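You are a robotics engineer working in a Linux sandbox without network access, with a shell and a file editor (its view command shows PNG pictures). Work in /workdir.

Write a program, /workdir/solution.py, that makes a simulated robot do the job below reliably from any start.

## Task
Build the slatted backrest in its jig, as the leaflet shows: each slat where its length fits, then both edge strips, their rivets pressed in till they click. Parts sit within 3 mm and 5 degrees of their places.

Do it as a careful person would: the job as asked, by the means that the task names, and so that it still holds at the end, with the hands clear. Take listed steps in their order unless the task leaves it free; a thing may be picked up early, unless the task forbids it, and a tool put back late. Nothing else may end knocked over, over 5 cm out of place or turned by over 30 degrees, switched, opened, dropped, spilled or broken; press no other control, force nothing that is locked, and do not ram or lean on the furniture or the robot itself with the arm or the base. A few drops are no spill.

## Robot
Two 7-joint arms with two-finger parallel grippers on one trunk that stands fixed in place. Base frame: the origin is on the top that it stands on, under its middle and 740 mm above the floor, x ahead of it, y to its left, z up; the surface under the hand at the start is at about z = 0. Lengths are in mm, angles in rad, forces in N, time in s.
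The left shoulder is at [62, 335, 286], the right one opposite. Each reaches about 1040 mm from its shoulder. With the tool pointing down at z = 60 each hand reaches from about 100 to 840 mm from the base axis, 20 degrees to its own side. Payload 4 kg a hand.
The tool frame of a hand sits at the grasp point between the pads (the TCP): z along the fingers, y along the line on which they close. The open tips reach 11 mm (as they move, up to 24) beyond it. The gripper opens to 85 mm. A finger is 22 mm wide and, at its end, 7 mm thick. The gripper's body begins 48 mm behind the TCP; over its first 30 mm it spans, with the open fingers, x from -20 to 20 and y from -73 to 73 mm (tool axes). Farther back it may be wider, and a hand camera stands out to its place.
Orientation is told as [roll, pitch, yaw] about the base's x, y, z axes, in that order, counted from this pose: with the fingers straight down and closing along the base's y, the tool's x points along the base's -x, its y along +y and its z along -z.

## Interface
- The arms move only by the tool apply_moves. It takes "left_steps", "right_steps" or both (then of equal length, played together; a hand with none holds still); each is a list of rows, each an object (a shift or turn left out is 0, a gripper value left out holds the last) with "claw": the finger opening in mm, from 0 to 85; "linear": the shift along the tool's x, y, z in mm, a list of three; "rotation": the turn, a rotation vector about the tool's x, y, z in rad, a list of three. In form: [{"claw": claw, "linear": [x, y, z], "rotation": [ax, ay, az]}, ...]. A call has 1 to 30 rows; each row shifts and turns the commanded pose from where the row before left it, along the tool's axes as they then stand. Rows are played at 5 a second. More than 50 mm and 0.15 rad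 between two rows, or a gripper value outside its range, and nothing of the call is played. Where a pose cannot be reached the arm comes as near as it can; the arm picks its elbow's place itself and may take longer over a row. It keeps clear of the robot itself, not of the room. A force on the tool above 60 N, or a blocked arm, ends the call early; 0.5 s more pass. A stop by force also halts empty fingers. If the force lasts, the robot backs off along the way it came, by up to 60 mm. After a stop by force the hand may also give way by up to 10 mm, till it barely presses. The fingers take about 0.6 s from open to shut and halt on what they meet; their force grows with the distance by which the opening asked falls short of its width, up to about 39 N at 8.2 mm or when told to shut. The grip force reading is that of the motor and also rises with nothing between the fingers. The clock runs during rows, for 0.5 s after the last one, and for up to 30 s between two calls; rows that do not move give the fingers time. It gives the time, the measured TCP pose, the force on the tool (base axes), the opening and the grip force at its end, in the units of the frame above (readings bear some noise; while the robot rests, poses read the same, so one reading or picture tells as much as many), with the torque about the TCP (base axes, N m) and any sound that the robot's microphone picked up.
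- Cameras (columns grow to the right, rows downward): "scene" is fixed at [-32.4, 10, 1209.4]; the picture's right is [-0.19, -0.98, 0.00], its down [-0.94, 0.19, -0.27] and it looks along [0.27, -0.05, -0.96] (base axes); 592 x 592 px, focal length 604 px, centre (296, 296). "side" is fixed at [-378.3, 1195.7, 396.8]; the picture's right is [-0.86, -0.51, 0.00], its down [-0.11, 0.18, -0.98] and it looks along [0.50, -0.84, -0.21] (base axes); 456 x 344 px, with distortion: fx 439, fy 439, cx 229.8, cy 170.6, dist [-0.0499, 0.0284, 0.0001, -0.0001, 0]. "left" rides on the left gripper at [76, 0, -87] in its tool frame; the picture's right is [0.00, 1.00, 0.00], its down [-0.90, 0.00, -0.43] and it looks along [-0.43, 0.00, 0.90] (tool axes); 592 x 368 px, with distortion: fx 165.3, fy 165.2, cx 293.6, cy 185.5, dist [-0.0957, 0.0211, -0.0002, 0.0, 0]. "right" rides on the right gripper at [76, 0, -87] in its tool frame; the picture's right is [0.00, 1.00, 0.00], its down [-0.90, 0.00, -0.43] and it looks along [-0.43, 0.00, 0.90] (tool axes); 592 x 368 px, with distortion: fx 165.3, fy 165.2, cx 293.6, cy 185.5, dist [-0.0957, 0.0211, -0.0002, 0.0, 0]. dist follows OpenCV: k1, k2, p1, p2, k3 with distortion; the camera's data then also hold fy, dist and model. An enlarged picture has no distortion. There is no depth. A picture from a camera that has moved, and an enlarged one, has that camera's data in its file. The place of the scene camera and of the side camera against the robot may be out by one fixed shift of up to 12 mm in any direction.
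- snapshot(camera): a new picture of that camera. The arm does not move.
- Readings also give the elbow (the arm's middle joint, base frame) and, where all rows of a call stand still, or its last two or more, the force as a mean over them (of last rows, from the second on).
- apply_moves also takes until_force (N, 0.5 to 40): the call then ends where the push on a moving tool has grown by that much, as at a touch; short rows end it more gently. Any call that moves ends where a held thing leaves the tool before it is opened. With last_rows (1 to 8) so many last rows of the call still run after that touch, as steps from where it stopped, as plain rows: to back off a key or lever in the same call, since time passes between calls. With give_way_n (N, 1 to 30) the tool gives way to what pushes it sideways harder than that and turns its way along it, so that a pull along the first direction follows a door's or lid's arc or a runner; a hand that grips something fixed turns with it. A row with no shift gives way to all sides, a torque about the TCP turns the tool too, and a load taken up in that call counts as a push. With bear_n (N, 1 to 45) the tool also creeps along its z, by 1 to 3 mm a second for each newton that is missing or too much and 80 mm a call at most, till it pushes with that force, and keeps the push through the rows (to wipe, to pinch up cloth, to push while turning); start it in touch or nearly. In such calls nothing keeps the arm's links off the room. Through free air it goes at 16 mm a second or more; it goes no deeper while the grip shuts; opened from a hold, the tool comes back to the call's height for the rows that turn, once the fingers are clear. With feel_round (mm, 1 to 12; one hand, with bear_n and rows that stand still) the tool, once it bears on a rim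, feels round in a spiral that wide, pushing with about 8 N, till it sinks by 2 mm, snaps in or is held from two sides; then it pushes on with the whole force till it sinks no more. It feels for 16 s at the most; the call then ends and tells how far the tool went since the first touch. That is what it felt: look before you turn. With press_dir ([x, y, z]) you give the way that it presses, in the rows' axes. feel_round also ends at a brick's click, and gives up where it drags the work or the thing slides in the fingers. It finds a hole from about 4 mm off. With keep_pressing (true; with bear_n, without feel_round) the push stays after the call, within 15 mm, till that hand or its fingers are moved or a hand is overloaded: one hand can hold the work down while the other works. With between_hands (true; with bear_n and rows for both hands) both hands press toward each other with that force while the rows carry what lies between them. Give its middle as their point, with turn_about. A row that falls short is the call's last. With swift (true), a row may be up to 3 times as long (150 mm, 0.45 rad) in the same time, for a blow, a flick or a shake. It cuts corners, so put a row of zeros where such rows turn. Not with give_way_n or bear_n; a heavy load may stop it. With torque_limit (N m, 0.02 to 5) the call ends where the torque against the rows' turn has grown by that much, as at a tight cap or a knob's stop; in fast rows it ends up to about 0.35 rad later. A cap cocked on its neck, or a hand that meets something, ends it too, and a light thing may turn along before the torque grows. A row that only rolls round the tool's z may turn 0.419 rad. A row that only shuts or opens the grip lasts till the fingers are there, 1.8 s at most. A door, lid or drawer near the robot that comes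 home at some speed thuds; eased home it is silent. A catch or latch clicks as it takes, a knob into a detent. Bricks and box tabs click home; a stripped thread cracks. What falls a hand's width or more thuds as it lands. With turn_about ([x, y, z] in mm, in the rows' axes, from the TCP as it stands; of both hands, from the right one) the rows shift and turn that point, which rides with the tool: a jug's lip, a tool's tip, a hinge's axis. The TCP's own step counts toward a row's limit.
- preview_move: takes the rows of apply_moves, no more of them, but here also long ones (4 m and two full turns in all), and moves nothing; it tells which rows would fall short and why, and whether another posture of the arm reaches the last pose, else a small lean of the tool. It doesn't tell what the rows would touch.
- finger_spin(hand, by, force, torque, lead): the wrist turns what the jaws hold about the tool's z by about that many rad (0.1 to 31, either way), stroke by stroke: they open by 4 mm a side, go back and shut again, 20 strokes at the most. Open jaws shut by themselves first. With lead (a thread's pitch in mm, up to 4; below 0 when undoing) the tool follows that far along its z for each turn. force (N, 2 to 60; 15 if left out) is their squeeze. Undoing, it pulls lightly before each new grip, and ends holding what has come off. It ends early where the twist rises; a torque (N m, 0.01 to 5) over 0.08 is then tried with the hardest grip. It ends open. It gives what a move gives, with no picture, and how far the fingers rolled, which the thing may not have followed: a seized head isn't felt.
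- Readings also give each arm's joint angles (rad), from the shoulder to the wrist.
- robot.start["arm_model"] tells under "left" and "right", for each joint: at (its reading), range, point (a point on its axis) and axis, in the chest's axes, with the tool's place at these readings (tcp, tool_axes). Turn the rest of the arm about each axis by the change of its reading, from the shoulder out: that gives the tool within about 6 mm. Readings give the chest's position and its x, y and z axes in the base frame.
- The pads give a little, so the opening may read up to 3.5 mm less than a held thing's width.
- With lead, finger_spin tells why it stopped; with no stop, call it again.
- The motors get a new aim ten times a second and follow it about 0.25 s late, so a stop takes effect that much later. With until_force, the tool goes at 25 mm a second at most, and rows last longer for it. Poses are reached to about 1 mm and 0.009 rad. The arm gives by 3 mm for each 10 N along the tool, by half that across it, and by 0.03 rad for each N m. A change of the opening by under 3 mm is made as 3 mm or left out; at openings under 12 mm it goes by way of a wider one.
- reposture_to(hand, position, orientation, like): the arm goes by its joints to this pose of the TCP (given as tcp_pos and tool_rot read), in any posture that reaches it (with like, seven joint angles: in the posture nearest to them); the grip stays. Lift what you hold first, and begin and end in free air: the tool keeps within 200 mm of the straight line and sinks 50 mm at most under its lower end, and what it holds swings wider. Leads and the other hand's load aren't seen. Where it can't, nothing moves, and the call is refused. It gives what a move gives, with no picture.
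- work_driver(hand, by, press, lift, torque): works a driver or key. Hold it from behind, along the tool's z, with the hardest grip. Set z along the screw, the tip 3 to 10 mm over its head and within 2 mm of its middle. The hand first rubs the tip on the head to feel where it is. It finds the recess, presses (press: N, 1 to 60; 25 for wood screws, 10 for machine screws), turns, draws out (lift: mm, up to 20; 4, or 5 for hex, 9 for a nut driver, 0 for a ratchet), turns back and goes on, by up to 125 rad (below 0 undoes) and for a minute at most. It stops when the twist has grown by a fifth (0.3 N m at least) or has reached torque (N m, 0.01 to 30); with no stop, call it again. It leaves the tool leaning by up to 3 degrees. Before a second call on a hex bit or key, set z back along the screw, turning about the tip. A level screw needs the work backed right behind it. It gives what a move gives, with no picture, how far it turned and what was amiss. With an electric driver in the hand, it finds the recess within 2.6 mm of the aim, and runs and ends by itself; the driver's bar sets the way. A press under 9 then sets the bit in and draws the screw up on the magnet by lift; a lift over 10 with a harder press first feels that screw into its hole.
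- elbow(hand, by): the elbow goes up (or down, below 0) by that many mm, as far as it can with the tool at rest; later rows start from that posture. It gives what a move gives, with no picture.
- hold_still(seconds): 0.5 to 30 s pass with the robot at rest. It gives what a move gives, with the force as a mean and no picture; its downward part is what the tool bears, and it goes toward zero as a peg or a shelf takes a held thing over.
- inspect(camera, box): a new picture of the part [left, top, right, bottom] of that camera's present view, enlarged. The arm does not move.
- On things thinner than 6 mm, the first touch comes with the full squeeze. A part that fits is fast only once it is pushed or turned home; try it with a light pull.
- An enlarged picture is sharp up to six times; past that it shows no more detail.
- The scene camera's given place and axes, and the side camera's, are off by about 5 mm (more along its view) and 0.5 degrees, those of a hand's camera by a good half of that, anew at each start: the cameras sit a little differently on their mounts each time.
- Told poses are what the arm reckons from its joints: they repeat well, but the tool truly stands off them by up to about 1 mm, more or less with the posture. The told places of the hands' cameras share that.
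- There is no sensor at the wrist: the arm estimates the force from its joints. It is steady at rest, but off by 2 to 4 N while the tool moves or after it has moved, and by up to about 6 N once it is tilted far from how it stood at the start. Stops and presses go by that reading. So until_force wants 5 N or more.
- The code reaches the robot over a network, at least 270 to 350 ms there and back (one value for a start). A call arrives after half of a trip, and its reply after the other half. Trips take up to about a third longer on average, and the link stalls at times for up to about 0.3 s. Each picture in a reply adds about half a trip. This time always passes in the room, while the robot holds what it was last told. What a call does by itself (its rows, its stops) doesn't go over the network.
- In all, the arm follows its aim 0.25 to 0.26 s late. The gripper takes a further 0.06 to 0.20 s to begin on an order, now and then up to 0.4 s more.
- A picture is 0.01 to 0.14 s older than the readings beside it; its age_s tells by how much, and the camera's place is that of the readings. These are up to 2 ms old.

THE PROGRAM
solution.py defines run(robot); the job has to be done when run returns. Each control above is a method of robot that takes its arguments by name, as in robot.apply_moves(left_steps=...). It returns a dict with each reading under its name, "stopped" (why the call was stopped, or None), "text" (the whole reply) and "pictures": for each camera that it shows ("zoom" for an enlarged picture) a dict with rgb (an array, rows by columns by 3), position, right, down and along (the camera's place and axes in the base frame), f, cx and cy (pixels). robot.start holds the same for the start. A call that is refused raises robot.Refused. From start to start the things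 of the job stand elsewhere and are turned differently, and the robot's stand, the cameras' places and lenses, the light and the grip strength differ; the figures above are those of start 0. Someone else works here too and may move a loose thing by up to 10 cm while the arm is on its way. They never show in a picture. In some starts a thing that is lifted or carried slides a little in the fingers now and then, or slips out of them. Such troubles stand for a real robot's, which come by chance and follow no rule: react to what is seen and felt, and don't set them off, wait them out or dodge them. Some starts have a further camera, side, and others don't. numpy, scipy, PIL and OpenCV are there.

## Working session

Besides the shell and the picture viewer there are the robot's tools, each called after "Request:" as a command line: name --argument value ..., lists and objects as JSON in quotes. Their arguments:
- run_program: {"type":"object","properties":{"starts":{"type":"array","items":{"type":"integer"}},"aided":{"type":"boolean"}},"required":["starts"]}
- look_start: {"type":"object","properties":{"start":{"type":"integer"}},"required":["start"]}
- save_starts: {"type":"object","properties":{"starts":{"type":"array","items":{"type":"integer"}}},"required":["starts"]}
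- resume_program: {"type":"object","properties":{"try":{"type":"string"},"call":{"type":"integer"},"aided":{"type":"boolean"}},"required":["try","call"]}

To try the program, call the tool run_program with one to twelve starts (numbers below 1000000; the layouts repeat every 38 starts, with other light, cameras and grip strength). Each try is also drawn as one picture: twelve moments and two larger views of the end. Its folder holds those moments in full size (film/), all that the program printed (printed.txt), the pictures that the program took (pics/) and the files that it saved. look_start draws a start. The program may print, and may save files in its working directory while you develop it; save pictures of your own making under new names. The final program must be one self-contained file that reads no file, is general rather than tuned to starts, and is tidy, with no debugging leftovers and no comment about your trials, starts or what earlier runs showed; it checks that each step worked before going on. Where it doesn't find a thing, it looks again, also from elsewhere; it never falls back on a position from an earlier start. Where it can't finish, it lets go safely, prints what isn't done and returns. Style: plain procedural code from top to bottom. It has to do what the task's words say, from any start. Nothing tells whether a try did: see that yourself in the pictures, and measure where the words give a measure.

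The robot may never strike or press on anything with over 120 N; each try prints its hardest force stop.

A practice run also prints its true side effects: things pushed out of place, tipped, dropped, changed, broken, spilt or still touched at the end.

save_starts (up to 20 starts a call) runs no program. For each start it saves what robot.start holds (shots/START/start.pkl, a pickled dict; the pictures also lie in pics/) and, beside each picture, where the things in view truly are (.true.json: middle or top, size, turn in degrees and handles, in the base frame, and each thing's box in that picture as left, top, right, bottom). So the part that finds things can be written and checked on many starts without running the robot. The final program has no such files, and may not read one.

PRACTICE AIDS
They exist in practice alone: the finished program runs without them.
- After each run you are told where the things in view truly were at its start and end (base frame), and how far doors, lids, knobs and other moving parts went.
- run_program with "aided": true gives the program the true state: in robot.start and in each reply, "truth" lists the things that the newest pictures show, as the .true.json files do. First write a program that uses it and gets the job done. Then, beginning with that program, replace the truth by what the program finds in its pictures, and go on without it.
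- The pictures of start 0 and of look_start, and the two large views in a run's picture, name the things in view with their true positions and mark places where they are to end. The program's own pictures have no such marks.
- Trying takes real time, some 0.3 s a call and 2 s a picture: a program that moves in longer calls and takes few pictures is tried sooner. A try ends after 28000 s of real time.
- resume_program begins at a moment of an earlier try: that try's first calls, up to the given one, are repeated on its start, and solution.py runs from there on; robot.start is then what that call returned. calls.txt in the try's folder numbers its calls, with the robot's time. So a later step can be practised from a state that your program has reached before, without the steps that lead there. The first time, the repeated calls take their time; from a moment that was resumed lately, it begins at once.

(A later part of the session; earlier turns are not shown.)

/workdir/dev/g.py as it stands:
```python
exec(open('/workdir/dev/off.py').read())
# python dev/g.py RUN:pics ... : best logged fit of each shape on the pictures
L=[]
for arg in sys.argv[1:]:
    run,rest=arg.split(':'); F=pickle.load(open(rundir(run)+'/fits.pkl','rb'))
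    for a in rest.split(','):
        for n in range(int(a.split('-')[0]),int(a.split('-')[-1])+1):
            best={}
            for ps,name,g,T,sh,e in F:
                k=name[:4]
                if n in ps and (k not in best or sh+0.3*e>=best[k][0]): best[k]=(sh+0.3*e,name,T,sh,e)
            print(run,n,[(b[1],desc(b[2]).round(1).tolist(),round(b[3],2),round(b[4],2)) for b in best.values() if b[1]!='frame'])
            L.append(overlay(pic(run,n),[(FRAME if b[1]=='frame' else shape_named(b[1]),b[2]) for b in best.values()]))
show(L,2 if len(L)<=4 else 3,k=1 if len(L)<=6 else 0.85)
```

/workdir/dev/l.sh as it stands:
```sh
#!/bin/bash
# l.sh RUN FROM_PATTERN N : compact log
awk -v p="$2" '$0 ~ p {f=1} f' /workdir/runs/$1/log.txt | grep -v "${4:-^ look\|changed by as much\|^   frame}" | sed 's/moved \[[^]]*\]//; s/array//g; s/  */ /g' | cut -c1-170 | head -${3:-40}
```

View /workdir/runs/042_start62/film.png

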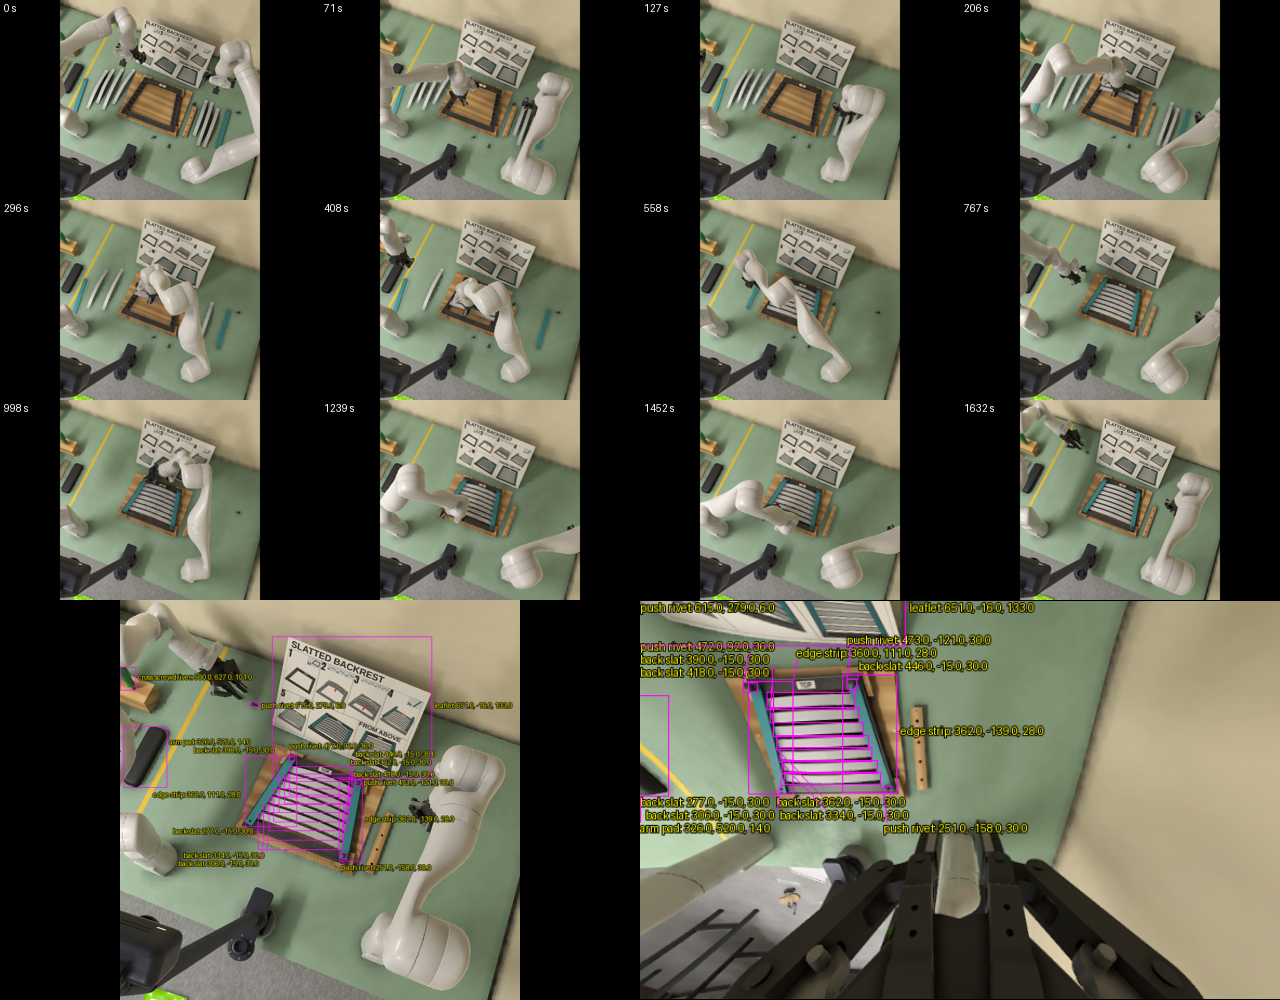

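```bash
cd /workdir; dev/l.sh 042_start62 '== strip 2' 150 '^  part\|^ look\|^  plan\|changed by\|bear'
```

```text
== strip 2 pic 98 call 279 t 498.7
 misfit [358.06 -23.14] [-176.72 292.72 -23.14 18.62 0. 0. ]
 fit strip pics [98, 99] [231.86 424.11 -1.24 9.3 0.17 0.33] 0.99/0.00
took strip left cost 5.2/5.6 [201.26 420.24 23.8 9.32 17.19 180. ] open 48 width 23.5 37.7 t 518.7
set down left cost 3.5/3.5 [315. 240. 26.42 0. 17.19 180. ] open 0 [348.22 239.78 2.83 -0.03 -0.06 0. ] cpu 1.4 t 530.4
== strip 2 pic 100 call 294 t 530.4
examined strip [351.03 238.14 0.3 0.11 0. 0. ] 0.91/0.77 cpu 1.0
 misfit [150.11 -23.14] [-31.23 126.54 -23.14 9.42 0. 0. ]
 fit strip pics [103, 104] [351.59 237.63 -0.18 0.14 0.17 0.22] 1.00/1.00
took strip right cost 0.2/0.2 [363.03 238.17 26.76 0.11 0. 180. ] open 37 width 23.5 37.3 t 568.7
 fit strip pics [105, 106] [361.47 106.66 37.16 -9.42 0.02 -0.11] 1.00/0.00
 frame [363.55 -17.29 23.46 0.18 -0.01 0.01] 0.2
 misfit [ 1.71 13.75] [-1.49 -1.31 13.69 0.07 0.03 -0.12]
 fit strip pics [107, 108] [363.52 107.5 29.99 -9.35 -0.07 -0.23] 1.00/0.00
 frame [363.45 -17.3 23.43 0.19 -0. 0.01] 0.0
 misfit [0.52 6.7 ] [ 0.5 -0.11 6.54 0.13 -0.07 -0.23]
 touch True [374.8 107.6 51.2] [-1. -0.8 1.9]
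 fit strip pics [109, 110] [362.92 108.35 24.68 -9.4 0.96 -0.11] 1.00/0.00
 frame [363.46 -17.3 23.44 0.2 -0.01 0.03] 0.0
 misfit [0.8 3.25] [-0.22 0.62 1.17 0.07 0.96 -0.14]
 fit strip pics [111, 112] [362.85 108.54 24.57 -9.36 1.45 -0.16] 1.00/0.00
 frame [363.41 -17.13 23.44 0.18 -0.01 0.02] 0.0
 misfit [0.93 4.22] [-0.27 0.63 1.1 0.12 1.45 -0.17]
 frame [362.8 -17.12 22.92 0.16 0. -0.04] 0.8
 fit strip pics [113, 114] [ 362.64 -140.94 23.43 10.05 0.13 0.44] 0.98/0.98
 misfit [1.66 0.66] [-0.3 1.25 0.42 0.22 0.11 0.49]
 fit strip pics [113, 114] [361.22 108.58 24.59 -9.2 0.14 0.16] 0.88/0.92
 misfit [1.33 2.07] [-1.32 0.49 1.76 0.3 0.14 0.2 ]
reviewed []
== rivet 1 pic 115 call 336 t 593.2
examined rivet [ 437.6 -229.93 8.31 -16.13 17.44 -0.34] 0.99/1.00 cpu 1.0
 fit rivet pics [117] [ 437.13 -230.19 6.98 -16.04 16.72 -0.31] 0.96/1.00
took rivet right cost 2.3/2.3 [ 443.47 -229.93 26.25 0.16 0. 180. ] open 27 width 15.5 37.7 t 616.2
set down right cost 2.6/2.6 [ 495. -270. 25.55 0. 0. 180. ] open 0 [ 489.09 -270.38 7.96 -16.32 17.55 -0.37] cpu 1.5 t 625.8
== rivet 1 pic 118 call 355 t 625.8
examined rivet [ 490.01 -270.57 8.31 -11.75 17.73 1.02] 0.98/1.00 cpu 1.1
 fit rivet pics [120] [ 487.79 -268.64 8.34 -11.79 17.71 1. ] 1.00/1.00
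took rivet left cost 0.7/1.0 [ 475.36 -267.52 24.33 -11.75 -48.27 180. ] open 26 width 14.1 38.0 t 655.2
 fit rivet pics [121] [ 474.18 -121.23 58.49 120.22 88.84 44.9 ] 1.00/1.00
 fit strip pics [121] [ 362. -139.32 23.44 9.99 0.03 -0. ] 0.95/0.00
 fit rivet pics [122] [ 466.3 -117.99 65.29 164.08 89.67 88.8 ] 1.00/1.00
 fit strip pics [122] [ 362.33 -139.6 23.44 10.02 0. -0.02] 0.97/0.00
 touch True [ 468.6 -109. 71.4] [2.2 0.1 1.5]
 fit rivet pics [123] [ 466.42 -118.51 52.1 -78.76 89.37 -153.92] 1.00/1.00
 fit strip pics [123] [ 361.88 -139.12 23.44 9.91 0.02 0.01] 0.92/0.00
 touch False [ 475.7 -107.7 59.4] [ 1.2 -1.5 0.2]
 fit rivet pics [124] [ 472.89 -120.11 35.71 -111.69 86.42 -111.69] 0.93/1.00
 fit rivet pics [124] [ 472.94 -119.8 36.01 -121.86 87.45 -121.86] 0.93/1.00
 fit rivet pics [124] [ 473.17 -119.79 42.91 136.31 87.06 136.31] 0.24/1.00
== rivet 2 pic 125 call 389 t 686.0
examined rivet [ 146.96 -177.55 7.76 4.94 -0.28 -0.38] 0.99/1.00 cpu 1.2
 fit rivet pics [127] [ 148.01 -177.72 7.45 5.31 -2.85 -0.39] 0.99/1.00
took rivet left cost 1.4/1.4 [ 150.53 -177.24 26.19 4.94 17.19 180. ] open 26 width 14.7 37.6 t 706.4
set down left cost 4.5/4.8 [495. 240. 26.87 30. 34.38 180. ] open 0 [487.2 235.48 10.07 30.17 16.97 -0.23] cpu 4.4 t 725.4
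== rivet 2 pic 128 call 407 t 725.4
examined rivet [170.72 -81.39 7.88 131.37 -2.63 -0.47] 0.99/1.00 cpu 1.3
 fit rivet pics [130] [170.54 -82.37 8.2 131.22 -3.15 -0.46] 1.00/1.00
took rivet left cost 1.0/1.0 [171.08 -81.8 26.68 -48.63 0. 180. ] open 26 width 14.7 37.4 t 755.4
set down left cost 3.8/4.1 [405. 240. 27.07 -60. -17.19 180. ] open 0 [407.6 235.37 9.57 119.98 14.44 -0.47] cpu 2.3 t 773.9
== rivet 2 pic 131 call 429 t 773.9
!! examine Setback: the part does not lie where it was seen pic 133 t 784.7
!!!! rivet 2 the part does not lie where it was seen pic 133 t 784.7
== rivet 2 pic 133 call 434 t 784.7
examined rivet [406.91 236.46 8.3 119.58 17.14 2.09] 1.00/1.00 cpu 1.0
 fit rivet pics [135] [408.21 235.8 7.38 119.83 18.93 2.17] 0.85/1.00
took rivet right cost 0.9/1.1 [413.81 224.31 25.18 119.58 -44.86 180. ] open 26 width 14.5 38.3 t 819.1
 fit rivet pics [136] [ 252.26 -159.83 59.79 -20.93 89.28 -141.37] 1.00/1.00
 fit strip pics [136] [ 362.03 -138.89 23.44 9.86 -0.04 0.03] 0.92/0.00
 fit rivet pics [137] [ 256.74 -154.2 66.02 -105.73 89.92 133.78] 1.00/1.00
 fit strip pics [137] [ 362.25 -139.34 23.44 9.82 -0.04 0.04] 0.94/0.00
 touch True [ 250.8 -145.9 69.2] [-0.6 -2.3 1.6]
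 fit rivet pics [138] [ 257.11 -154.82 51.46 -146.02 89.64 93.61] 1.00/1.00
 fit strip pics [138] [ 362.17 -139.24 23.44 9.83 -0.02 0. ] 0.88/0.00
 touch False [ 244.2 -148.4 57.1] [-0.7 0.1 1.4]
 fit rivet pics [139] [ 251.18 -158.91 35.52 -69.98 88.41 -69.98] 0.98/1.00
 fit rivet pics [139] [ 251.03 -158.63 39.17 -75.03 87.89 -75.03] 0.37/1.00
 fit rivet pics [139] [ 251.25 -158.54 42.8 25.37 87.1 25.37] 0.46/1.00
== rivet 3 pic 140 call 468 t 850.4
examined rivet [486.98 236.26 8.3 30.32 17.18 -0.19] 1.00/1.00 cpu 1.0
 fit rivet pics [142] [486.98 235.76 8.55 32.22 16.11 0.35] 0.48/1.00
!! take Setback: the part does not lie where it was seen pic 143 t 874.0
!!!! rivet 3 the part does not lie where it was seen pic 143 t 874.0
== rivet 3 pic 143 call 479 t 874.0
examined rivet [487.18 236.14 8.3 30.35 16.7 0.1 ] 1.00/1.00 cpu 1.0
 fit rivet pics [147] [487.22 235.64 7.94 31.17 15.36 0.33] 0.49/1.00
!! take Setback: the part does not lie where it was seen pic 148 t 905.6
!!!! rivet 3 the part does not lie where it was seen pic 148 t 905.6
== rivet 3 pic 148 call 494 t 905.6
examined rivet [486.98 236.34 8.3 30.25 16.91 -0.73] 1.00/1.00 cpu 1.1
 fit rivet pics [152] [487.09 235.68 7.48 30.41 15.65 -0.68] 0.98/1.00
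took rivet left cost 1.0/1.0 [486.52 236.08 27.28 30.25 0. 180. ] open 26 width 14.7 38.0 t 943.3
set down left cost 3.1/3.1 [555. 270. 26.58 30. 0. 180. ] open 0 [555.59 270.19 7.51 29.94 17.02 -0.55] cpu 2.0 t 953.5
== rivet 3 pic 153 call 518 t 953.5
examined rivet [554.88 270.36 8.31 30.42 17.31 0.13] 0.99/1.00 cpu 0.9
 fit rivet pics [155] [556.29 267.93 8.95 30.38 17.87 0.11] 1.00/1.00
took rivet right cost 1.2/1.5 [544.72 264.39 26.67 30.42 -32.69 180. ] open 26 width 14.5 37.4 t 982.6
 fit rivet pics [156] [473.45 86.38 59.68 34.49 87.6 109.51] 0.92/1.00
 fit strip pics [156] [361.09 106.37 23.44 -9.4 0.01 -0.04] 0.95/0.00
 fit rivet pics [157] [466.17 85.67 64.82 80.75 89.65 155.67] 0.99/1.00
 fit strip pics [157] [361.06 106.12 23.44 -9.42 0.03 -0.04] 0.97/0.00
 touch True [470.3 75.9 67.5] [ 1.6 -1.1 1.3]
 fit rivet pics [158] [466.37 84.81 50.8 -63.15 89.25 11.81] 0.98/1.00
 fit strip pics [158] [361.37 106.34 23.44 -9.46 0.03 -0.03] 0.93/0.00
 touch True [475.9 78.4 59.5] [ 0.3 -0.6 0.2]
 fit rivet pics [159] [ 472.99 87.97 36.93 -177.15 84.66 -177.15] 0.52/1.00
 fit rivet pics [159] [473.48 88.04 41.36 132.7 76.58 132.7 ] 1.00/1.00
 fit rivet pics [159] [473.54 87.83 41.46 133.14 76.77 133.14] 1.00/1.00
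== rivet 4 pic 160 call 555 t 1013.4
examined rivet [ 484.96 -494.1 7.9 103.93 -3.1 0.22] 1.00/1.00 cpu 1.0
 fit rivet pics [162] [ 485.37 -492.25 8.14 103.99 -3.1 0.21] 1.00/1.00
took rivet right cost 1.0/1.0 [ 485.09 -494.63 26.7 103.93 0. 180. ] open 26 width 14.7 37.9 t 1046.5
set down right cost 3.8/3.9 [ 495. -330. 27.2 -30. 20.05 180. ] open 0 [ 490.01 -327. 9.25 -30.18 16.9 0.33] cpu 2.9 t 1066.2
== rivet 4 pic 163 call 574 t 1066.2
examined rivet [ 490.54 -328.21 8.31 -30.1 17.67 -0.03] 0.99/1.00 cpu 1.0
 fit rivet pics [165] [ 490.78 -328.56 8.8 -29.94 16.54 0.02] 0.53/1.00
!! take Setback: the part does not lie where it was seen pic 166 t 1088.8
!!!! rivet 4 the part does not lie where it was seen pic 166 t 1088.8
== rivet 4 pic 166 call 584 t 1088.8
examined rivet [ 490.58 -327.23 8.31 -30.33 17.64 -0.1 ] 1.00/1.00 cpu 1.0
 fit rivet pics [170] [ 489.26 -325.86 6.57 -30.47 19.89 -0.14] 0.83/1.00
took rivet left cost 0.9/3.5 [ 478.64 -320.24 25.31 -30.33 -44.36 180. ] open 26 width 14.5 37.5 t 1137.7
 fit rivet pics [171] [249.21 126.31 60.28 -98.99 89.41 35.67] 0.89/1.00
 fit strip pics [171] [362.33 108.49 23.44 -9.52 -0. -0. ] 0.01/0.00
 fit rivet pics [172] [255.83 122.43 65.33 -7.68 89.58 126.91] 0.92/1.00
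 fit strip pics [172] [362.86 108.26 23.44 -9.55 0.01 -0. ] 0.01/0.00
 touch True [250.8 114. 70.6] [ 1.7 -2.1 0.5]
 fit rivet pics [173] [256.97 122.35 52.7 -88.59 89.66 46.03] 0.93/1.00
 fit strip pics [173] [362.45 108.61 23.44 -9.54 0. -0. ] 0.02/0.00
 touch True [242.8 117.1 70.4] [ 1.5 -1.3 -0.1]
 fit rivet pics [174] [248.79 125.38 52.59 -82.52 89.45 52.1 ] 0.92/1.00
 fit strip pics [174] [362.06 108.99 23.44 -9.57 0.01 -0. ] 0.06/0.00
 touch True [242.4 117. 70.4] [ 1.7 -0.8 0.6]
 fit rivet pics [175] [248.52 125.11 52.75 -64.2 89.37 70.42] 0.93/1.00
 fit strip pics [175] [361.7 108.75 23.44 -9.56 0. -0. ] 0.11/0.00
 touch True [241.9 117.2 70.4] [ 1.1 -1.1 0.5]
 fit rivet pics [176] [248.17 125.43 52.41 -73.68 89.53 60.94] 0.94/1.00
 fit strip pics [176] [362.53 112.06 23.44 -9.5 0. 0. ] 0.76/0.00
 touch True [243. 120.5 70.5] [ 0.6 -1.3 1. ]
!!!! rivet 4 the rivet does not go into its hole pic 177 t 1188.1
set down left cost 4.2/4.2 [ 165. -210. 25.88 180. -42.97 180. ] open 0 [ 151.28 -209.07 10.38 -179.06 18.61 -0.06] cpu 2.5 t 1208.4
== rivet 4 pic 177 call 651 t 1208.4
examined rivet [ 150.13 -209.24 8.31 -179.17 17.83 -0.1 ] 1.00/1.00 cpu 1.0
 fit rivet pics [179] [ 151.03 -208.41 7.89 -179.39 17.55 -0.16] 1.00/1.00
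took rivet left cost 0.7/3.5 [ 165.05 -209.02 24.36 -179.17 -48.17 -180. ] open 26 width 14.5 37.8 t 1229.6
 fit rivet pics [180] [249.76 126.13 60.24 -16.76 88.37 88.25] 0.97/1.00
 fit strip pics [180] [362.85 108.39 23.44 -9.53 0.01 -0. ] 0.03/0.00
 fit rivet pics [181] [257.98 125. 65.52 22.03 89.69 127.13] 0.96/1.00
 fit strip pics [181] [361.86 108.62 23.44 -9.53 0. -0. ] 0.03/0.00
 touch True [257.1 115. 71.2] [ 1.4 -1.9 0.3]
 fit rivet pics [182] [257.79 124.85 52.75 -82.74 89.9 22.38] 0.93/1.00
```

```bash
cd /workdir; for r in 80 59; do echo "#### $r"; grep -n "!!!!" runs/042_start$r/log.txt; done; dev/l.sh 042_start80 '== strip 1' 60 '^  part\|^ look\|^  plan\|changed by\|bear'
```

```text
#### 80
88:!!!! slat 3 the part slipped out of the fingers pic 38 t 238.3
289:!!!! strip 1 the part does not lie in its seat pic 120 t 618.6
376:!!!! rivet 2 the part slipped out of the fingers pic 158 t 870.3
402:!!!! rivet 2 the part slipped out of the fingers pic 166 t 954.5
421:!!!! rivet 2 the part does not lie where it was seen pic 173 t 1010.6
#### 59
55:!!!! slat 1 the part slipped out of the fingers pic 20 t 137.9
120:!!!! slat 3 the part slipped out of the fingers pic 44 t 263.9
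406:!!!! strip 2 the part does not lie in its seat pic 177 t 749.2
549:!!!! rivet 4 the part slipped out of the fingers pic 227 t 1289.2
== strip 1 pic 110 call 325 t 577.5
 misfit [356.43 -23.9 ] [ -26.72 -334.77 -23.9 169.75 0. 0. ]
 fit strip pics [110, 111] [ 391.66 -474.07 0.75 179.37 -0.35 -0.27] 1.00/1.00
took strip right cost 0.2/0.2 [ 403.28 -474.13 26.76 -0.67 0. 180. ] open 37 width 23.7 43.5 t 593.8
 fit strip pics [112, 113] [ 362.14 -139.91 37.51 -170.41 -0.09 -0.12] 1.00/0.00
 frame [361.2 -14.99 24.14 0.15 0.02 -0. ] 0.0
 misfit [ 0.69 13.51] [-0.62 0.02 13.36 -0.22 -0.07 -0.12]
 fit strip pics [114, 115] [ 360.63 -139.4 30.34 -170.39 -0.03 -0.11] 1.00/0.00
 frame [361.04 -14.84 24.19 0.15 -0.01 -0.02] 0.0
 misfit [0.87 6.17] [ 0.65 -0.56 6.1 -0.2 -0.03 -0.14]
 touch True [ 372.5 -137.6 52. ] [ 1.7 -1.9 1.2]
 fit strip pics [116, 117] [ 361.32 -140.1 25.69 -170.28 -0.67 -0.12] 1.00/0.00
 frame [360.99 -15.28 24.21 0.28 0.02 0.03] 0.0
 misfit [0.65 2.95] [ -0.25 0.22 1.55 179.78 -0.65 -0.08]
 fit strip pics [118, 119] [ 360.5 -140.29 28.12 -170.22 -1.31 0.15] 0.94/0.00
 frame [360.82 -15.18 24.19 0.27 0.01 0.02] 0.0
 misfit [0.93 6.77] [ -0.91 0.05 3.98 179.85 -1.3 0.17]
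!!!! strip 1 the part does not lie in its seat pic 120 t 618.6
== strip 1 pic 120 call 358 t 620.9
 frame [362.04 -14.34 24.5 0.01 -0.01 0.04] 0.0
examined strip [ 361.38 -138.87 24.21 -170.53 0.03 -1.6 ] 0.97/0.90 cpu 0.9
 misfit [0.9 0.07] [ -0.58 0.57 0. 179.8 0.03 -1.6 ]
== strip 2 pic 123 call 365 t 636.3
 misfit [371.4 -23.9] [-227.74 291.08 -23.9 21.65 0. 0. ]
gauged [186.33 435.81 4.3 ] t 680.8
== strip 2 pic 131 call 382 t 680.8
 misfit [371.4 -23.9] [-227.74 291.08 -23.9 21.65 0. 0. ]
 fit strip pics [131, 132] [187.05 435.54 -0.15 11.88 0.59 0.36] 0.98/0.85
took strip left cost 1.6/2.0 [192.24 437.07 23.85 11.99 17.19 180. ] open 48 width 23.7 44.2 t 704.3
set down left cost 3.4/3.4 [315. 240. 26.33 0. 17.19 180. ] open 0 [308.8 239.88 2.74 0.21 -0.11 0. ] cpu 1.4 t 715.8
== strip 2 pic 133 call 397 t 715.8
examined strip [306.92 239.23 0.3 0.33 0. 0. ] 0.99/1.00 cpu 1.0
 misfit [149.93 -23.9 ] [-75.88 117.51 -23.9 9.98 0. 0. ]
 fit strip pics [136, 137] [307.02 239.51 0.55 0.29 0.35 0.24] 1.00/1.00
took strip right cost 0.2/0.2 [318.92 239.3 26.76 0.33 0. 180. ] open 37 width 23.7 43.7 t 753.2
 fit strip pics [138, 139] [361.56 109.86 37.95 -9.69 -0.26 -0.11] 1.00/0.00
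 frame [361.1 -15.28 24.27 0.11 -0.01 0. ] 0.1
 misfit [ 0.75 14.22] [ 0.67 0.25 13.68 -0.14 -0.25 -0.12]
 fit strip pics [140, 141] [361.06 110.13 30.35 -9.66 -0.34 -0.11] 1.00/0.00
 frame [361.49 -15.24 24.24 0.12 -0.01 0. ] 0.0
 misfit [0.62 6.81] [-0.22 0.34 6.1 -0.12 -0.33 -0.12]
 touch True [373.3 108.3 52.2] [ 1.2 -0.9 1.4]
 fit strip pics [142, 143] [360.91 110.04 26.93 -9.7 0.57 -0.23] 0.92/0.00
 frame [361.74 -15.36 24.22 0.13 -0.01 0.01] 0.0
 misfit [0.76 3.91] [-0.6 0.3 2.68 -0.17 0.57 -0.24]
 fit strip pics [144, 145] [360.56 110.18 26.7 -9.75 0.65 -0.03] 0.93/0.00
 frame [361.43 -15.21 24.18 0.1 0.01 -0.01] 0.0
 misfit [0.77 3.92] [-0.71 0.27 2.53 -0.18 0.65 -0.02]
 frame [360.93 -15.22 24.28 0.14 0.02 -0.03] 0.8
 fit strip pics [146, 147] [ 360.55 -139.61 24.86 9.68 0.07 0.15] 0.98/0.97
 misfit [0.89 0.62] [-0.58 0.72 0.51 -0.13 0.05 0.17]
 fit strip pics [146, 147] [360.18 109.89 24.78 -9.52 0.24 0.76] 0.80/0.93
 misfit [0.44 1.05] [-0.45 0.04 0.56 -0.01 0.23 0.79]
reviewed []
== rivet 1 pic 148 call 438 t 776.3
examined rivet [ 474.5 -258.86 7.83 -8.33 -1.48 -0.11] 0.99/1.00 cpu 1.0
 fit rivet pics [150] [ 475.25 -258.68 7.02 -8.75 -3.35 -0.1 ] 1.00/1.00
took rivet left cost 2.0/2.4 [ 460.07 -256.75 24.55 -8.33 -51.48 180. ] open 26 width 14.5 43.5 t 813.8
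 fit rivet pics [151] [ 472.9 -121.04 60.64 102.66 86.92 12.6 ] 0.99/1.00
 fit strip pics [151] [ 361.27 -139.31 24.21 9.78 -0.08 -0.03] 0.94/0.00
```

```bash
cd /workdir; python dev/g.py 042_start62:142,165,173,176,109,110
```

```text
042_start62 142 [('rivet', [487.0, 235.8, 8.3, 32.2, 16.1, 0.4], np.float64(0.48), 1.0)]Traceback (most recent call last):
  File "/workdir/dev/g.py", line 13, in <module>
    L.append(overlay(pic(run,n),[(FRAME if b[1]=='frame' else shape_named(b[1]),b[2]) for b in best.values()]))
             ~~~~~~~^^^^^^^^^^^^^^^^^^^^^^^^^^^^^^^^^^^^^^^^^^^^^^^^^^^^^^^^^^^^^^^^^^^^^^^^^^^^^^^^^^^^^^^^^^
  File "<string>", line 15, in overlay
  File "/workdir/src/c_vision.py", line 118, in visible_edges
    for strip in same_colour(STRIP, job.placed) if shape is RIVET else ():
                                    ^^^^^^^^^^
AttributeError: 'types.SimpleNamespace' object has no attribute 'placed'
```

View /workdir/view/a.png

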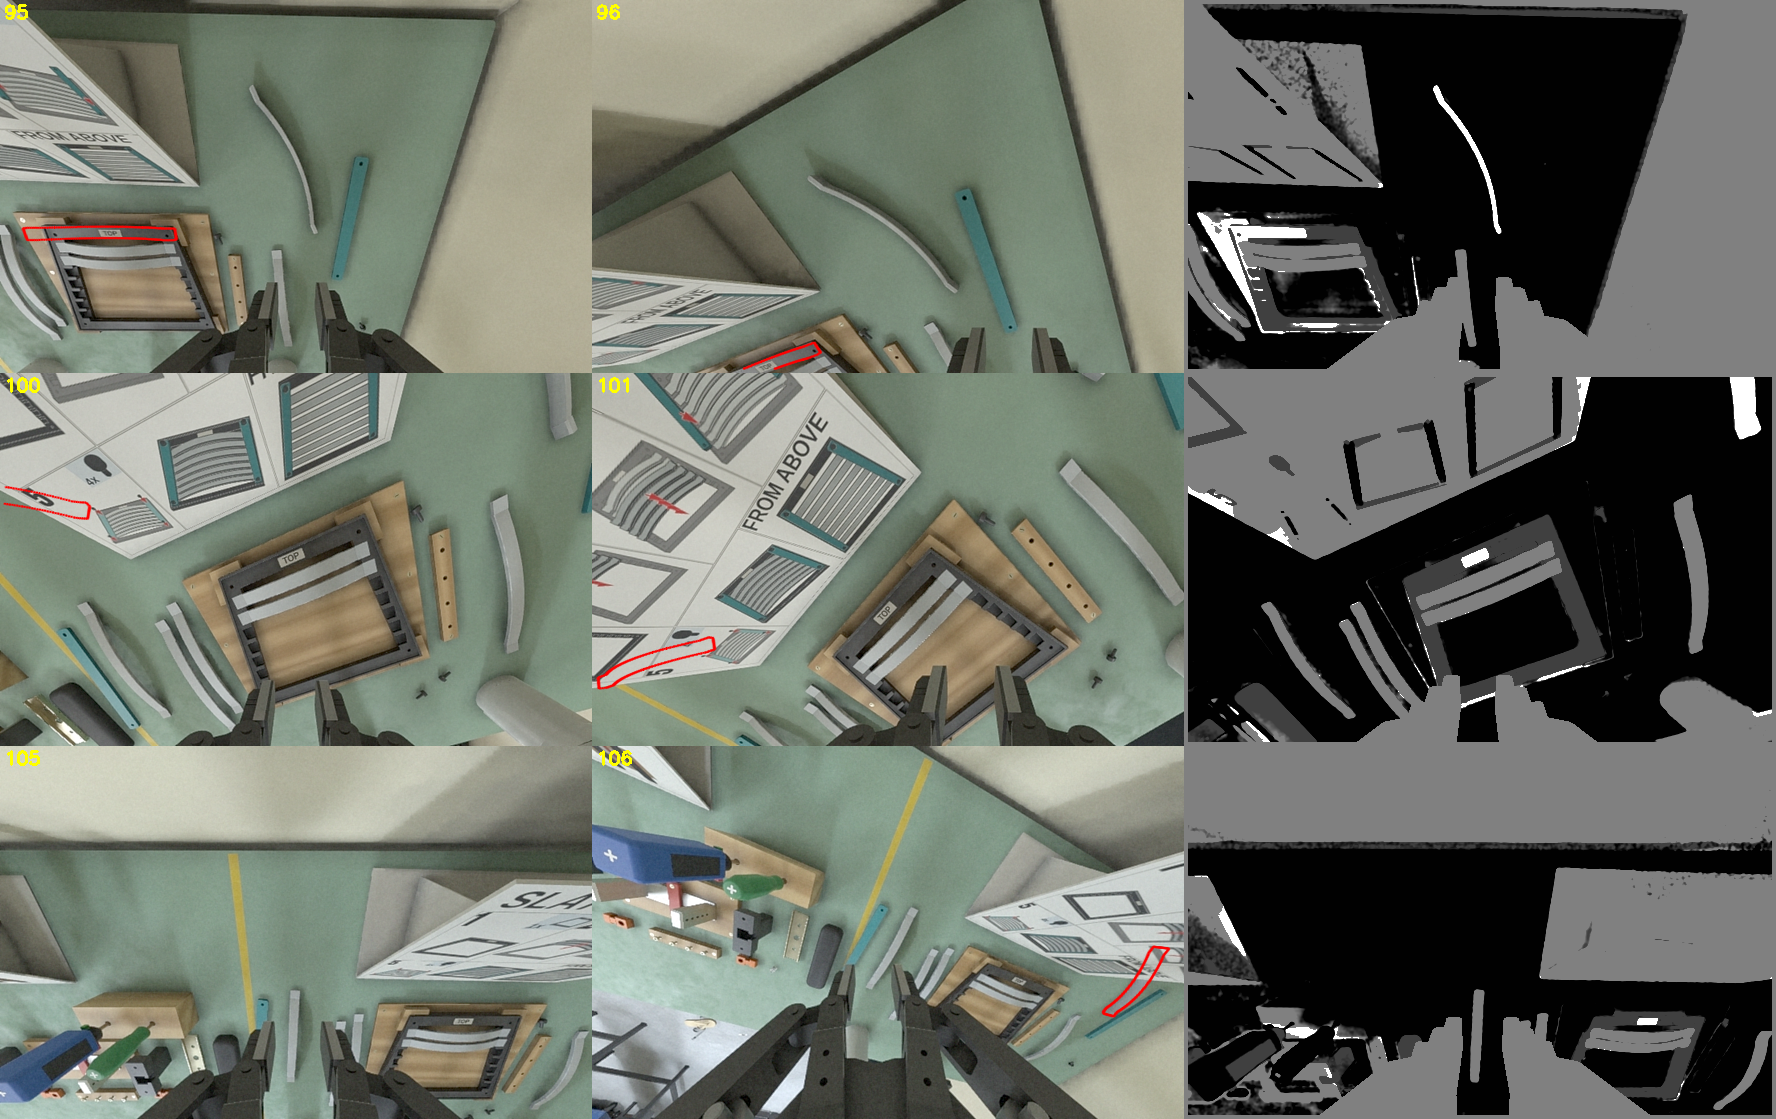

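```bash
cd /workdir; dev/l.sh 042_start82 '== rivet 3' 110 '^  part\|^ look\|^  plan\|changed by\|bear'
```

```text
== rivet 3 pic 151 call 529 t 853.8
examined rivet [435.85 265.41 8.3 89.35 17.29 2.03] 0.98/1.00 cpu 1.0
 fit rivet pics [153] [435.38 264.14 8.52 89.01 17.28 1.93] 0.99/1.00
took rivet left cost 0.7/1.6 [435.68 250.33 24.21 89.35 -48.71 180. ] open 26 width 14.4 45.0 t 881.9
 fit rivet pics [154] [473.96 92.14 59.79 1.08 89.94 -88.97] 1.00/1.00
 fit strip pics [154] [364.21 109.93 23.64 -9.77 -0.04 -0.01] 0.98/0.00
 fit rivet pics [155] [ 468.41 90.91 65.16 -106.52 89.8 163.54] 1.00/1.00
 fit strip pics [155] [364.38 109.98 23.64 -9.75 -0.06 -0.02] 0.94/0.00
 touch True [467.1 100.4 70.6] [-2.2 -0.9 0.6]
 fit rivet pics [156] [467.76 90.37 52.06 78.27 89.6 -11.63] 1.00/1.00
 fit strip pics [156] [364.24 109.46 23.64 -9.8 -0.04 -0.01] 1.00/0.00
 touch True [474. 101.7 62.6] [-2.3 -0.6 1.6]
 fit rivet pics [157] [474.06 89.89 37.79 -7.81 88.36 -7.81] 0.36/1.00
 fit rivet pics [157] [473.85 89.12 41.51 -45.55 86.24 -45.55] 1.00/1.00
 fit rivet pics [157] [473.81 89.72 41.99 -27.73 86.15 -27.73] 0.98/1.00
== rivet 4 pic 158 call 563 t 913.4
examined rivet [ 242.27 -559.5 7.89 -26.42 -2.75 0.19] 1.00/1.00 cpu 0.9
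 fit rivet pics [160] [ 243.29 -559.23 8.01 -26.3 -2.77 0.19] 1.00/1.00
took rivet right cost 1.0/1.5 [ 241.78 -559.26 26.68 -26.42 0. 180. ] open 26 width 14.7 45.2 t 940.3
set down right cost 3.9/4.2 [ 435. -330. 27.2 -30. 20.05 180. ] open 0 [ 430.25 -326.92 9.06 -30.11 17.36 0.19] cpu 5.4 t 957.1
== rivet 4 pic 161 call 583 t 957.1
examined rivet [ 430.62 -326.8 8.31 -30.55 17.55 0.06] 1.00/1.00 cpu 0.9
 fit rivet pics [163] [ 431.3 -326.08 9.34 -30.63 17.6 0.04] 1.00/1.00
took rivet left cost 0.9/1.0 [ 418.69 -319.76 25.29 -30.55 -44.45 180. ] open 26 width 14.4 44.5 t 986.0
 fit rivet pics [164] [251.16 127.19 60.33 134.72 87.11 -90.08] 0.98/1.00
 fit strip pics [164] [362.79 111.83 23.64 -9.6 0.02 0.04] 0.68/0.00
 fit rivet pics [165] [256.42 125.74 65.75 -49.83 89.9 85.3 ] 0.98/1.00
 fit strip pics [165] [363.35 111.33 23.64 -9.56 -0.01 0.02] 0.73/0.00
 touch True [248.7 119.5 70.6] [-2.3 -1.2 -0.6]
 fit rivet pics [166] [256.88 124.98 53.42 -46.79 89.9 88.28] 0.98/1.00
 fit strip pics [166] [362.69 111.77 23.64 -9.71 0.02 0.02] 0.58/0.00
 touch True [240.6 122.3 70.6] [-0.3 -1.8 1.3]
 fit rivet pics [167] [248.84 127.64 53.39 -77.96 89.94 57.14] 0.97/1.00
 fit strip pics [167] [363.11 111.75 23.64 -9.61 0.02 0.03] 0.78/0.00
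 touch True [240.7 123. 70.5] [ 0.4 -2.6 -0.1]
 fit rivet pics [168] [248.89 128.2 53.33 -80.28 89.67 54.87] 0.95/1.00
 fit strip pics [168] [363.18 111.53 23.64 -9.61 0.02 0.03] 0.77/0.00
 touch True [241.1 122.4 70.4] [-1.2 -0.2 -0.3]
 fit rivet pics [169] [249.56 127.53 53.26 -65.06 89.62 70.09] 0.93/1.00
 fit strip pics [169] [363.28 111.58 23.64 -9.61 0.02 0.03] 0.74/0.00
 touch True [240.6 122.6 70.4] [-2. -0.5 0.5]
!!!! rivet 4 the rivet does not go into its hole pic 170 t 1031.0
set down left cost 4.0/4.2 [ 165. -120. 26.87 -150. -34.38 180. ] open 0 [ 156. -127.06 12.92 -152.99 27.29 -1.38] cpu 2.4 t 1050.5
== rivet 4 pic 170 call 640 t 1050.5
examined rivet [ 154.69 -124.47 8.3 -147.89 17.28 0.63] 1.00/1.00 cpu 1.1
 fit rivet pics [172] [ 155.85 -123.94 8.7 -147.92 17.48 0.62] 0.99/1.00
took rivet left cost 0.7/4.0 [ 167.46 -116.46 24.21 -147.89 -48.72 -180. ] open 26 width 14.4 45.0 t 1069.8
 fit rivet pics [173] [253.35 127.76 59.48 157.3 89.23 -97.64] 0.93/1.00
 fit strip pics [173] [365.24 111.6 23.64 -9.86 0.08 0.03] 0.87/0.00
 fit rivet pics [174] [ 261.23 128.66 65.61 148.51 89.51 -106.34] 0.96/1.00
 fit strip pics [174] [364.95 111.27 23.64 -9.85 0.04 0. ] 0.94/0.00
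 touch True [257.2 120.2 72.6] [ 0.1 -1.2 1.4]
 fit rivet pics [175] [260.95 128.72 53.2 17.08 89.88 122.21] 0.93/1.00
 fit strip pics [175] [364.95 111.41 23.64 -9.85 0.07 0.03] 0.84/0.00
 touch True [249.8 119.1 64.8] [-0.3 -2.4 0.7]
 fit rivet pics [176] [252.99 131.27 38.25 -42.44 86.57 -42.44] 0.50/1.00
 fit rivet pics [176] [252.04 129.77 42.74 45.9 78.9 45.9 ] 1.00/1.00
 fit rivet pics [176] [251.95 129.39 43.06 42.27 79.25 42.27] 1.00/1.00
== press rivet 1 pic 177 call 667 t 1096.7
 touch True [ 474.1 -121.2 65.6] [-1.7 -0.7 0.8]
 reply 1122.3 ['heard: snap']
pressed rivet 1 left cost 0.0/0.0 [ 473.7 -120.99 64.44 67.5 0. -180. ] open 0 t 1124.3
== press rivet 2 pic 177 call 681 t 1124.3
 touch True [ 252. -158.4 65.5] [-0.8 -0.7 0.6]
 reply 1139.9 ['heard: snap']
pressed rivet 2 left cost 0.0/0.0 [ 251.64 -158.42 64.44 0. 0. 180. ] open 0 t 1141.7
== press rivet 3 pic 177 call 691 t 1141.7
 touch True [474.5 91. 72.3] [-1. -1.1 1.2]
!! press_rivet Setback: the rivet did not click pic 177 t 1165.5
!!!! rivet 3 the rivet did not click
== press rivet 3 pic 177 call 708 t 1165.5
 touch True [473.9 91.1 72.1] [-0.5 -1.2 0.6]
!! press_rivet Setback: the rivet did not click pic 177 t 1191.9
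!!!! rivet 3 the rivet did not click
== press rivet 3 pic 177 call 728 t 1193.0
 touch True [474.9 91.1 71.9] [-1.8 -1.6 0.1]
 reply 1208.8 ['heard: snap']
pressed rivet 3 left cost 0.0/0.0 [474.06 91.21 64.44 112.5 0. 180. ] open 0 t 1210.6
== press rivet 4 pic 177 call 740 t 1210.6
 touch True [252.3 129.4 65.2] [0.4 3. 2.2]
 reply 1236.9 ['heard: snap']
pressed rivet 4 right cost 0.0/0.0 [252.13 129.38 64.44 0. 0. 180. ] open 0 t 1238.5
```

```bash
cd /workdir; cat dev/off.py; sed -i '1a job.placed=[]' dev/g.py; python dev/g.py 042_start62:142,165,173,109,110 042_start82:166
```

```text
import pickle,sys,glob
for f in sorted(glob.glob('/workdir/src/?_*.py')): exec(compile(open(f).read(),f,'exec'))
np.set_printoptions(precision=2,suppress=True,linewidth=170)
job.mount={h:np.eye(4) for h in HANDS}; job.table_tone={}; job.calibrated=set()
def rundir(run): return (glob.glob(f'/workdir/runs/{run}')+glob.glob(f'/workdir/runs/{run}*'))[0]
def pic(run,n):
    p=pickle.load(open(f'{rundir(run)}/p{n:03d}.pkl','rb')); p['rgb']=cv2.imdecode(p['png'],1)[...,::-1]; h=p['hand']
    job.mount[h]=p['mount']; job.table_tone[h]=p['tone']
    (job.calibrated.add if p['cal'] else job.calibrated.discard)(h)
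    r=develop(h,p,p['tool'],p['opening']); r.n=n; return r
def overlay(pic,items=(),hand=False):
    im=(255*(pic.rgb/255.)**0.7).astype(np.uint8).copy()
    if hand: cv2.drawContours(im,cv2.findContours(pic.open.copy(),cv2.RETR_LIST,cv2.CHAIN_APPROX_NONE)[0],-1,(255,255,0),1)
    for sh,T in items:
        _,uv,n,lip=visible_edges(pic,sh,view_of(pic)@T,pic.open)
        for (u,v),l in zip(uv,lip): cv2.circle(im,(int(u*16),int(v*16)),10,(255,0,255) if l else (255,0,0),-1,cv2.LINE_AA,4)
    cv2.putText(im,str(getattr(pic,'n','')),(4,18),0,0.6,(255,255,0),2)
    return im
def classes(pic):
    c=pic.colours; return np.clip(sum(c[k][...,None]*np.array(v) for k,v in dict(table=(0,140,0),wood=(200,130,30),strip=(0,200,255),slat=(255,255,255),dark=(120,0,120)).items()),0,255).astype(np.uint8)
def show(L,n=3,name='a',k=1.0):
    H=max(x.shape[0] for x in L); W=max(x.shape[1] for x in L)
    L=[np.pad(x,((0,H-x.shape[0]),(0,W-x.shape[1]),(0,0))) for x in L]; n=min(n,len(L)); L=L+[L[0]*0]*(-len(L)%n)
    im=np.vstack([np.hstack(L[i:i+n]) for i in range(0,len(L),n)])
    if k!=1: im=cv2.resize(im,None,fx=k,fy=k,interpolation=cv2.INTER_AREA)
    cv2.imwrite(f'/workdir/view/{name}.png',im[...,::-1])
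def desc(T): return np.r_[T[:3,3],np.degrees(Rotation.from_matrix(T[:3,:3]).as_euler('ZYX'))]
import re,json
def shape_named(n): return RIVET if n=='rivet' else STRIP if n=='strip' else SLATS[int(n[4])]
def name_of(sh): return 'rivet' if sh is RIVET else 'strip' if sh is STRIP else f'slat{[s is sh for s in SLATS].index(True)}'
def state(run,n=None):
    fs=sorted(glob.glob(rundir(run)+'/state*.pkl')); fs=[f for f in fs if n is None or int(f[-7:-4])<=n]
    d=pickle.load(open(fs[-1],'rb'))
    vars(job).update(table=d['table'],stands=d['stands'],frame=d['frame'],mount=d['mount'],table_tone=d['tone'],camera=d['camera'],calibrated=set(d['calibrated']),
        loose=[SimpleNamespace(shape=shape_named(a),pose=b) for a,b in d['loose']],placed=[SimpleNamespace(shape=shape_named(a),pose=b) for a,b in d['placed']],setbacks=[],missed_at=None,parking=False)
    map_room([]); return d
def pics(run,ns,keep=True):
    m,c=dict(job.mount),set(job.calibrated); P=[pic(run,n) for n in ns]
    if keep: job.mount,job.calibrated=m,c
    return P
def survey_ns(run):
    t=open(rundir(run)+'/log.txt').read(); t=t[:t.index('  part')]; return [int(x) for x in re.findall(r'pic (\d+)',t)]
def truth(s):
    T={}
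    for f in sorted(glob.glob(f'/workdir/shots/{s%38}/pics/*.true.json')):
        for t in json.load(open(f))['things']:
            if 'centre' in t: T[(t['name'],tuple(np.round(t['centre'])))]=t
    return list(T.values())
def load(run,call=None):
    fs=sorted(glob.glob(rundir(run)+'/job*.pkl')); fs=[f for f in fs if call is None or int(f[-8:-4])<=call]
    d=pickle.load(open(fs[-1],'rb')); job.tops=TALL; job.gauged=[]; vars(job).update(d); job.calibrated=set(d['calibrated']); job.attempt=None
    job.loose=[SimpleNamespace(**dict(x,shape=shape_named(x['shape']))) for x in d['loose']]
    job.blanks=[SimpleNamespace(**dict(x,shape=shape_named(x['shape']))) for x in d['blanks'] if isinstance(x,dict)]
    seats=sum(list_seats(),[]); job.placed=[s for s in seats if s.name in d['placed']]; map_room([]); job.seats=seats
    return d
def jigs(run):
    job.jig={}
    for h,v in re.findall(r'calibrated (\w+) .*frame \[(.*)\]',open(rundir(run)+'/log.txt').read()):
        v=np.array(v.split(),float); job.jig[h]=pose(v[:3],*np.radians(v[3:]))
def load_pic(run,n):
    fs=[f for f in sorted(glob.glob(rundir(run)+'/job*.pkl'))]; best=None
    for f in fs:
        if pickle.load(open(f,'rb'))['n']<=n: best=f
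    d=load(run,int(best[-8:-4])); jigs(run); return d
042_start62 142 [('rivet', [487.0, 235.8, 8.3, 32.2, 16.1, 0.4], np.float64(0.48), 1.0)]
042_start62 165 [('rivet', [490.8, -328.6, 8.3, -29.9, 16.5, 0.0], np.float64(0.53), 1.0)]
042_start62 173 [('rivet', [257.0, 122.3, 52.7, -88.6, 89.7, 46.0], np.float64(0.93), 1.0), ('strip', [362.4, 108.6, 23.4, -9.5, 0.0, -0.0], np.float64(0.02), np.float64(0.0))]
042_start62 109 [('strip', [362.9, 108.3, 24.7, -9.4, 1.0, -0.1], np.float64(1.0), np.float64(0.0))]
042_start62 110 [('strip', [362.9, 108.3, 24.7, -9.4, 1.0, -0.1], np.float64(1.0), np.float64(0.0))]
042_start82 166 [('rivet', [256.9, 125.0, 53.4, -46.8, 89.9, 88.3], np.float64(0.98), 1.0), ('strip', [362.7, 111.8, 23.6, -9.7, 0.0, 0.0], np.float64(0.58), np.float64(0.0))]
```

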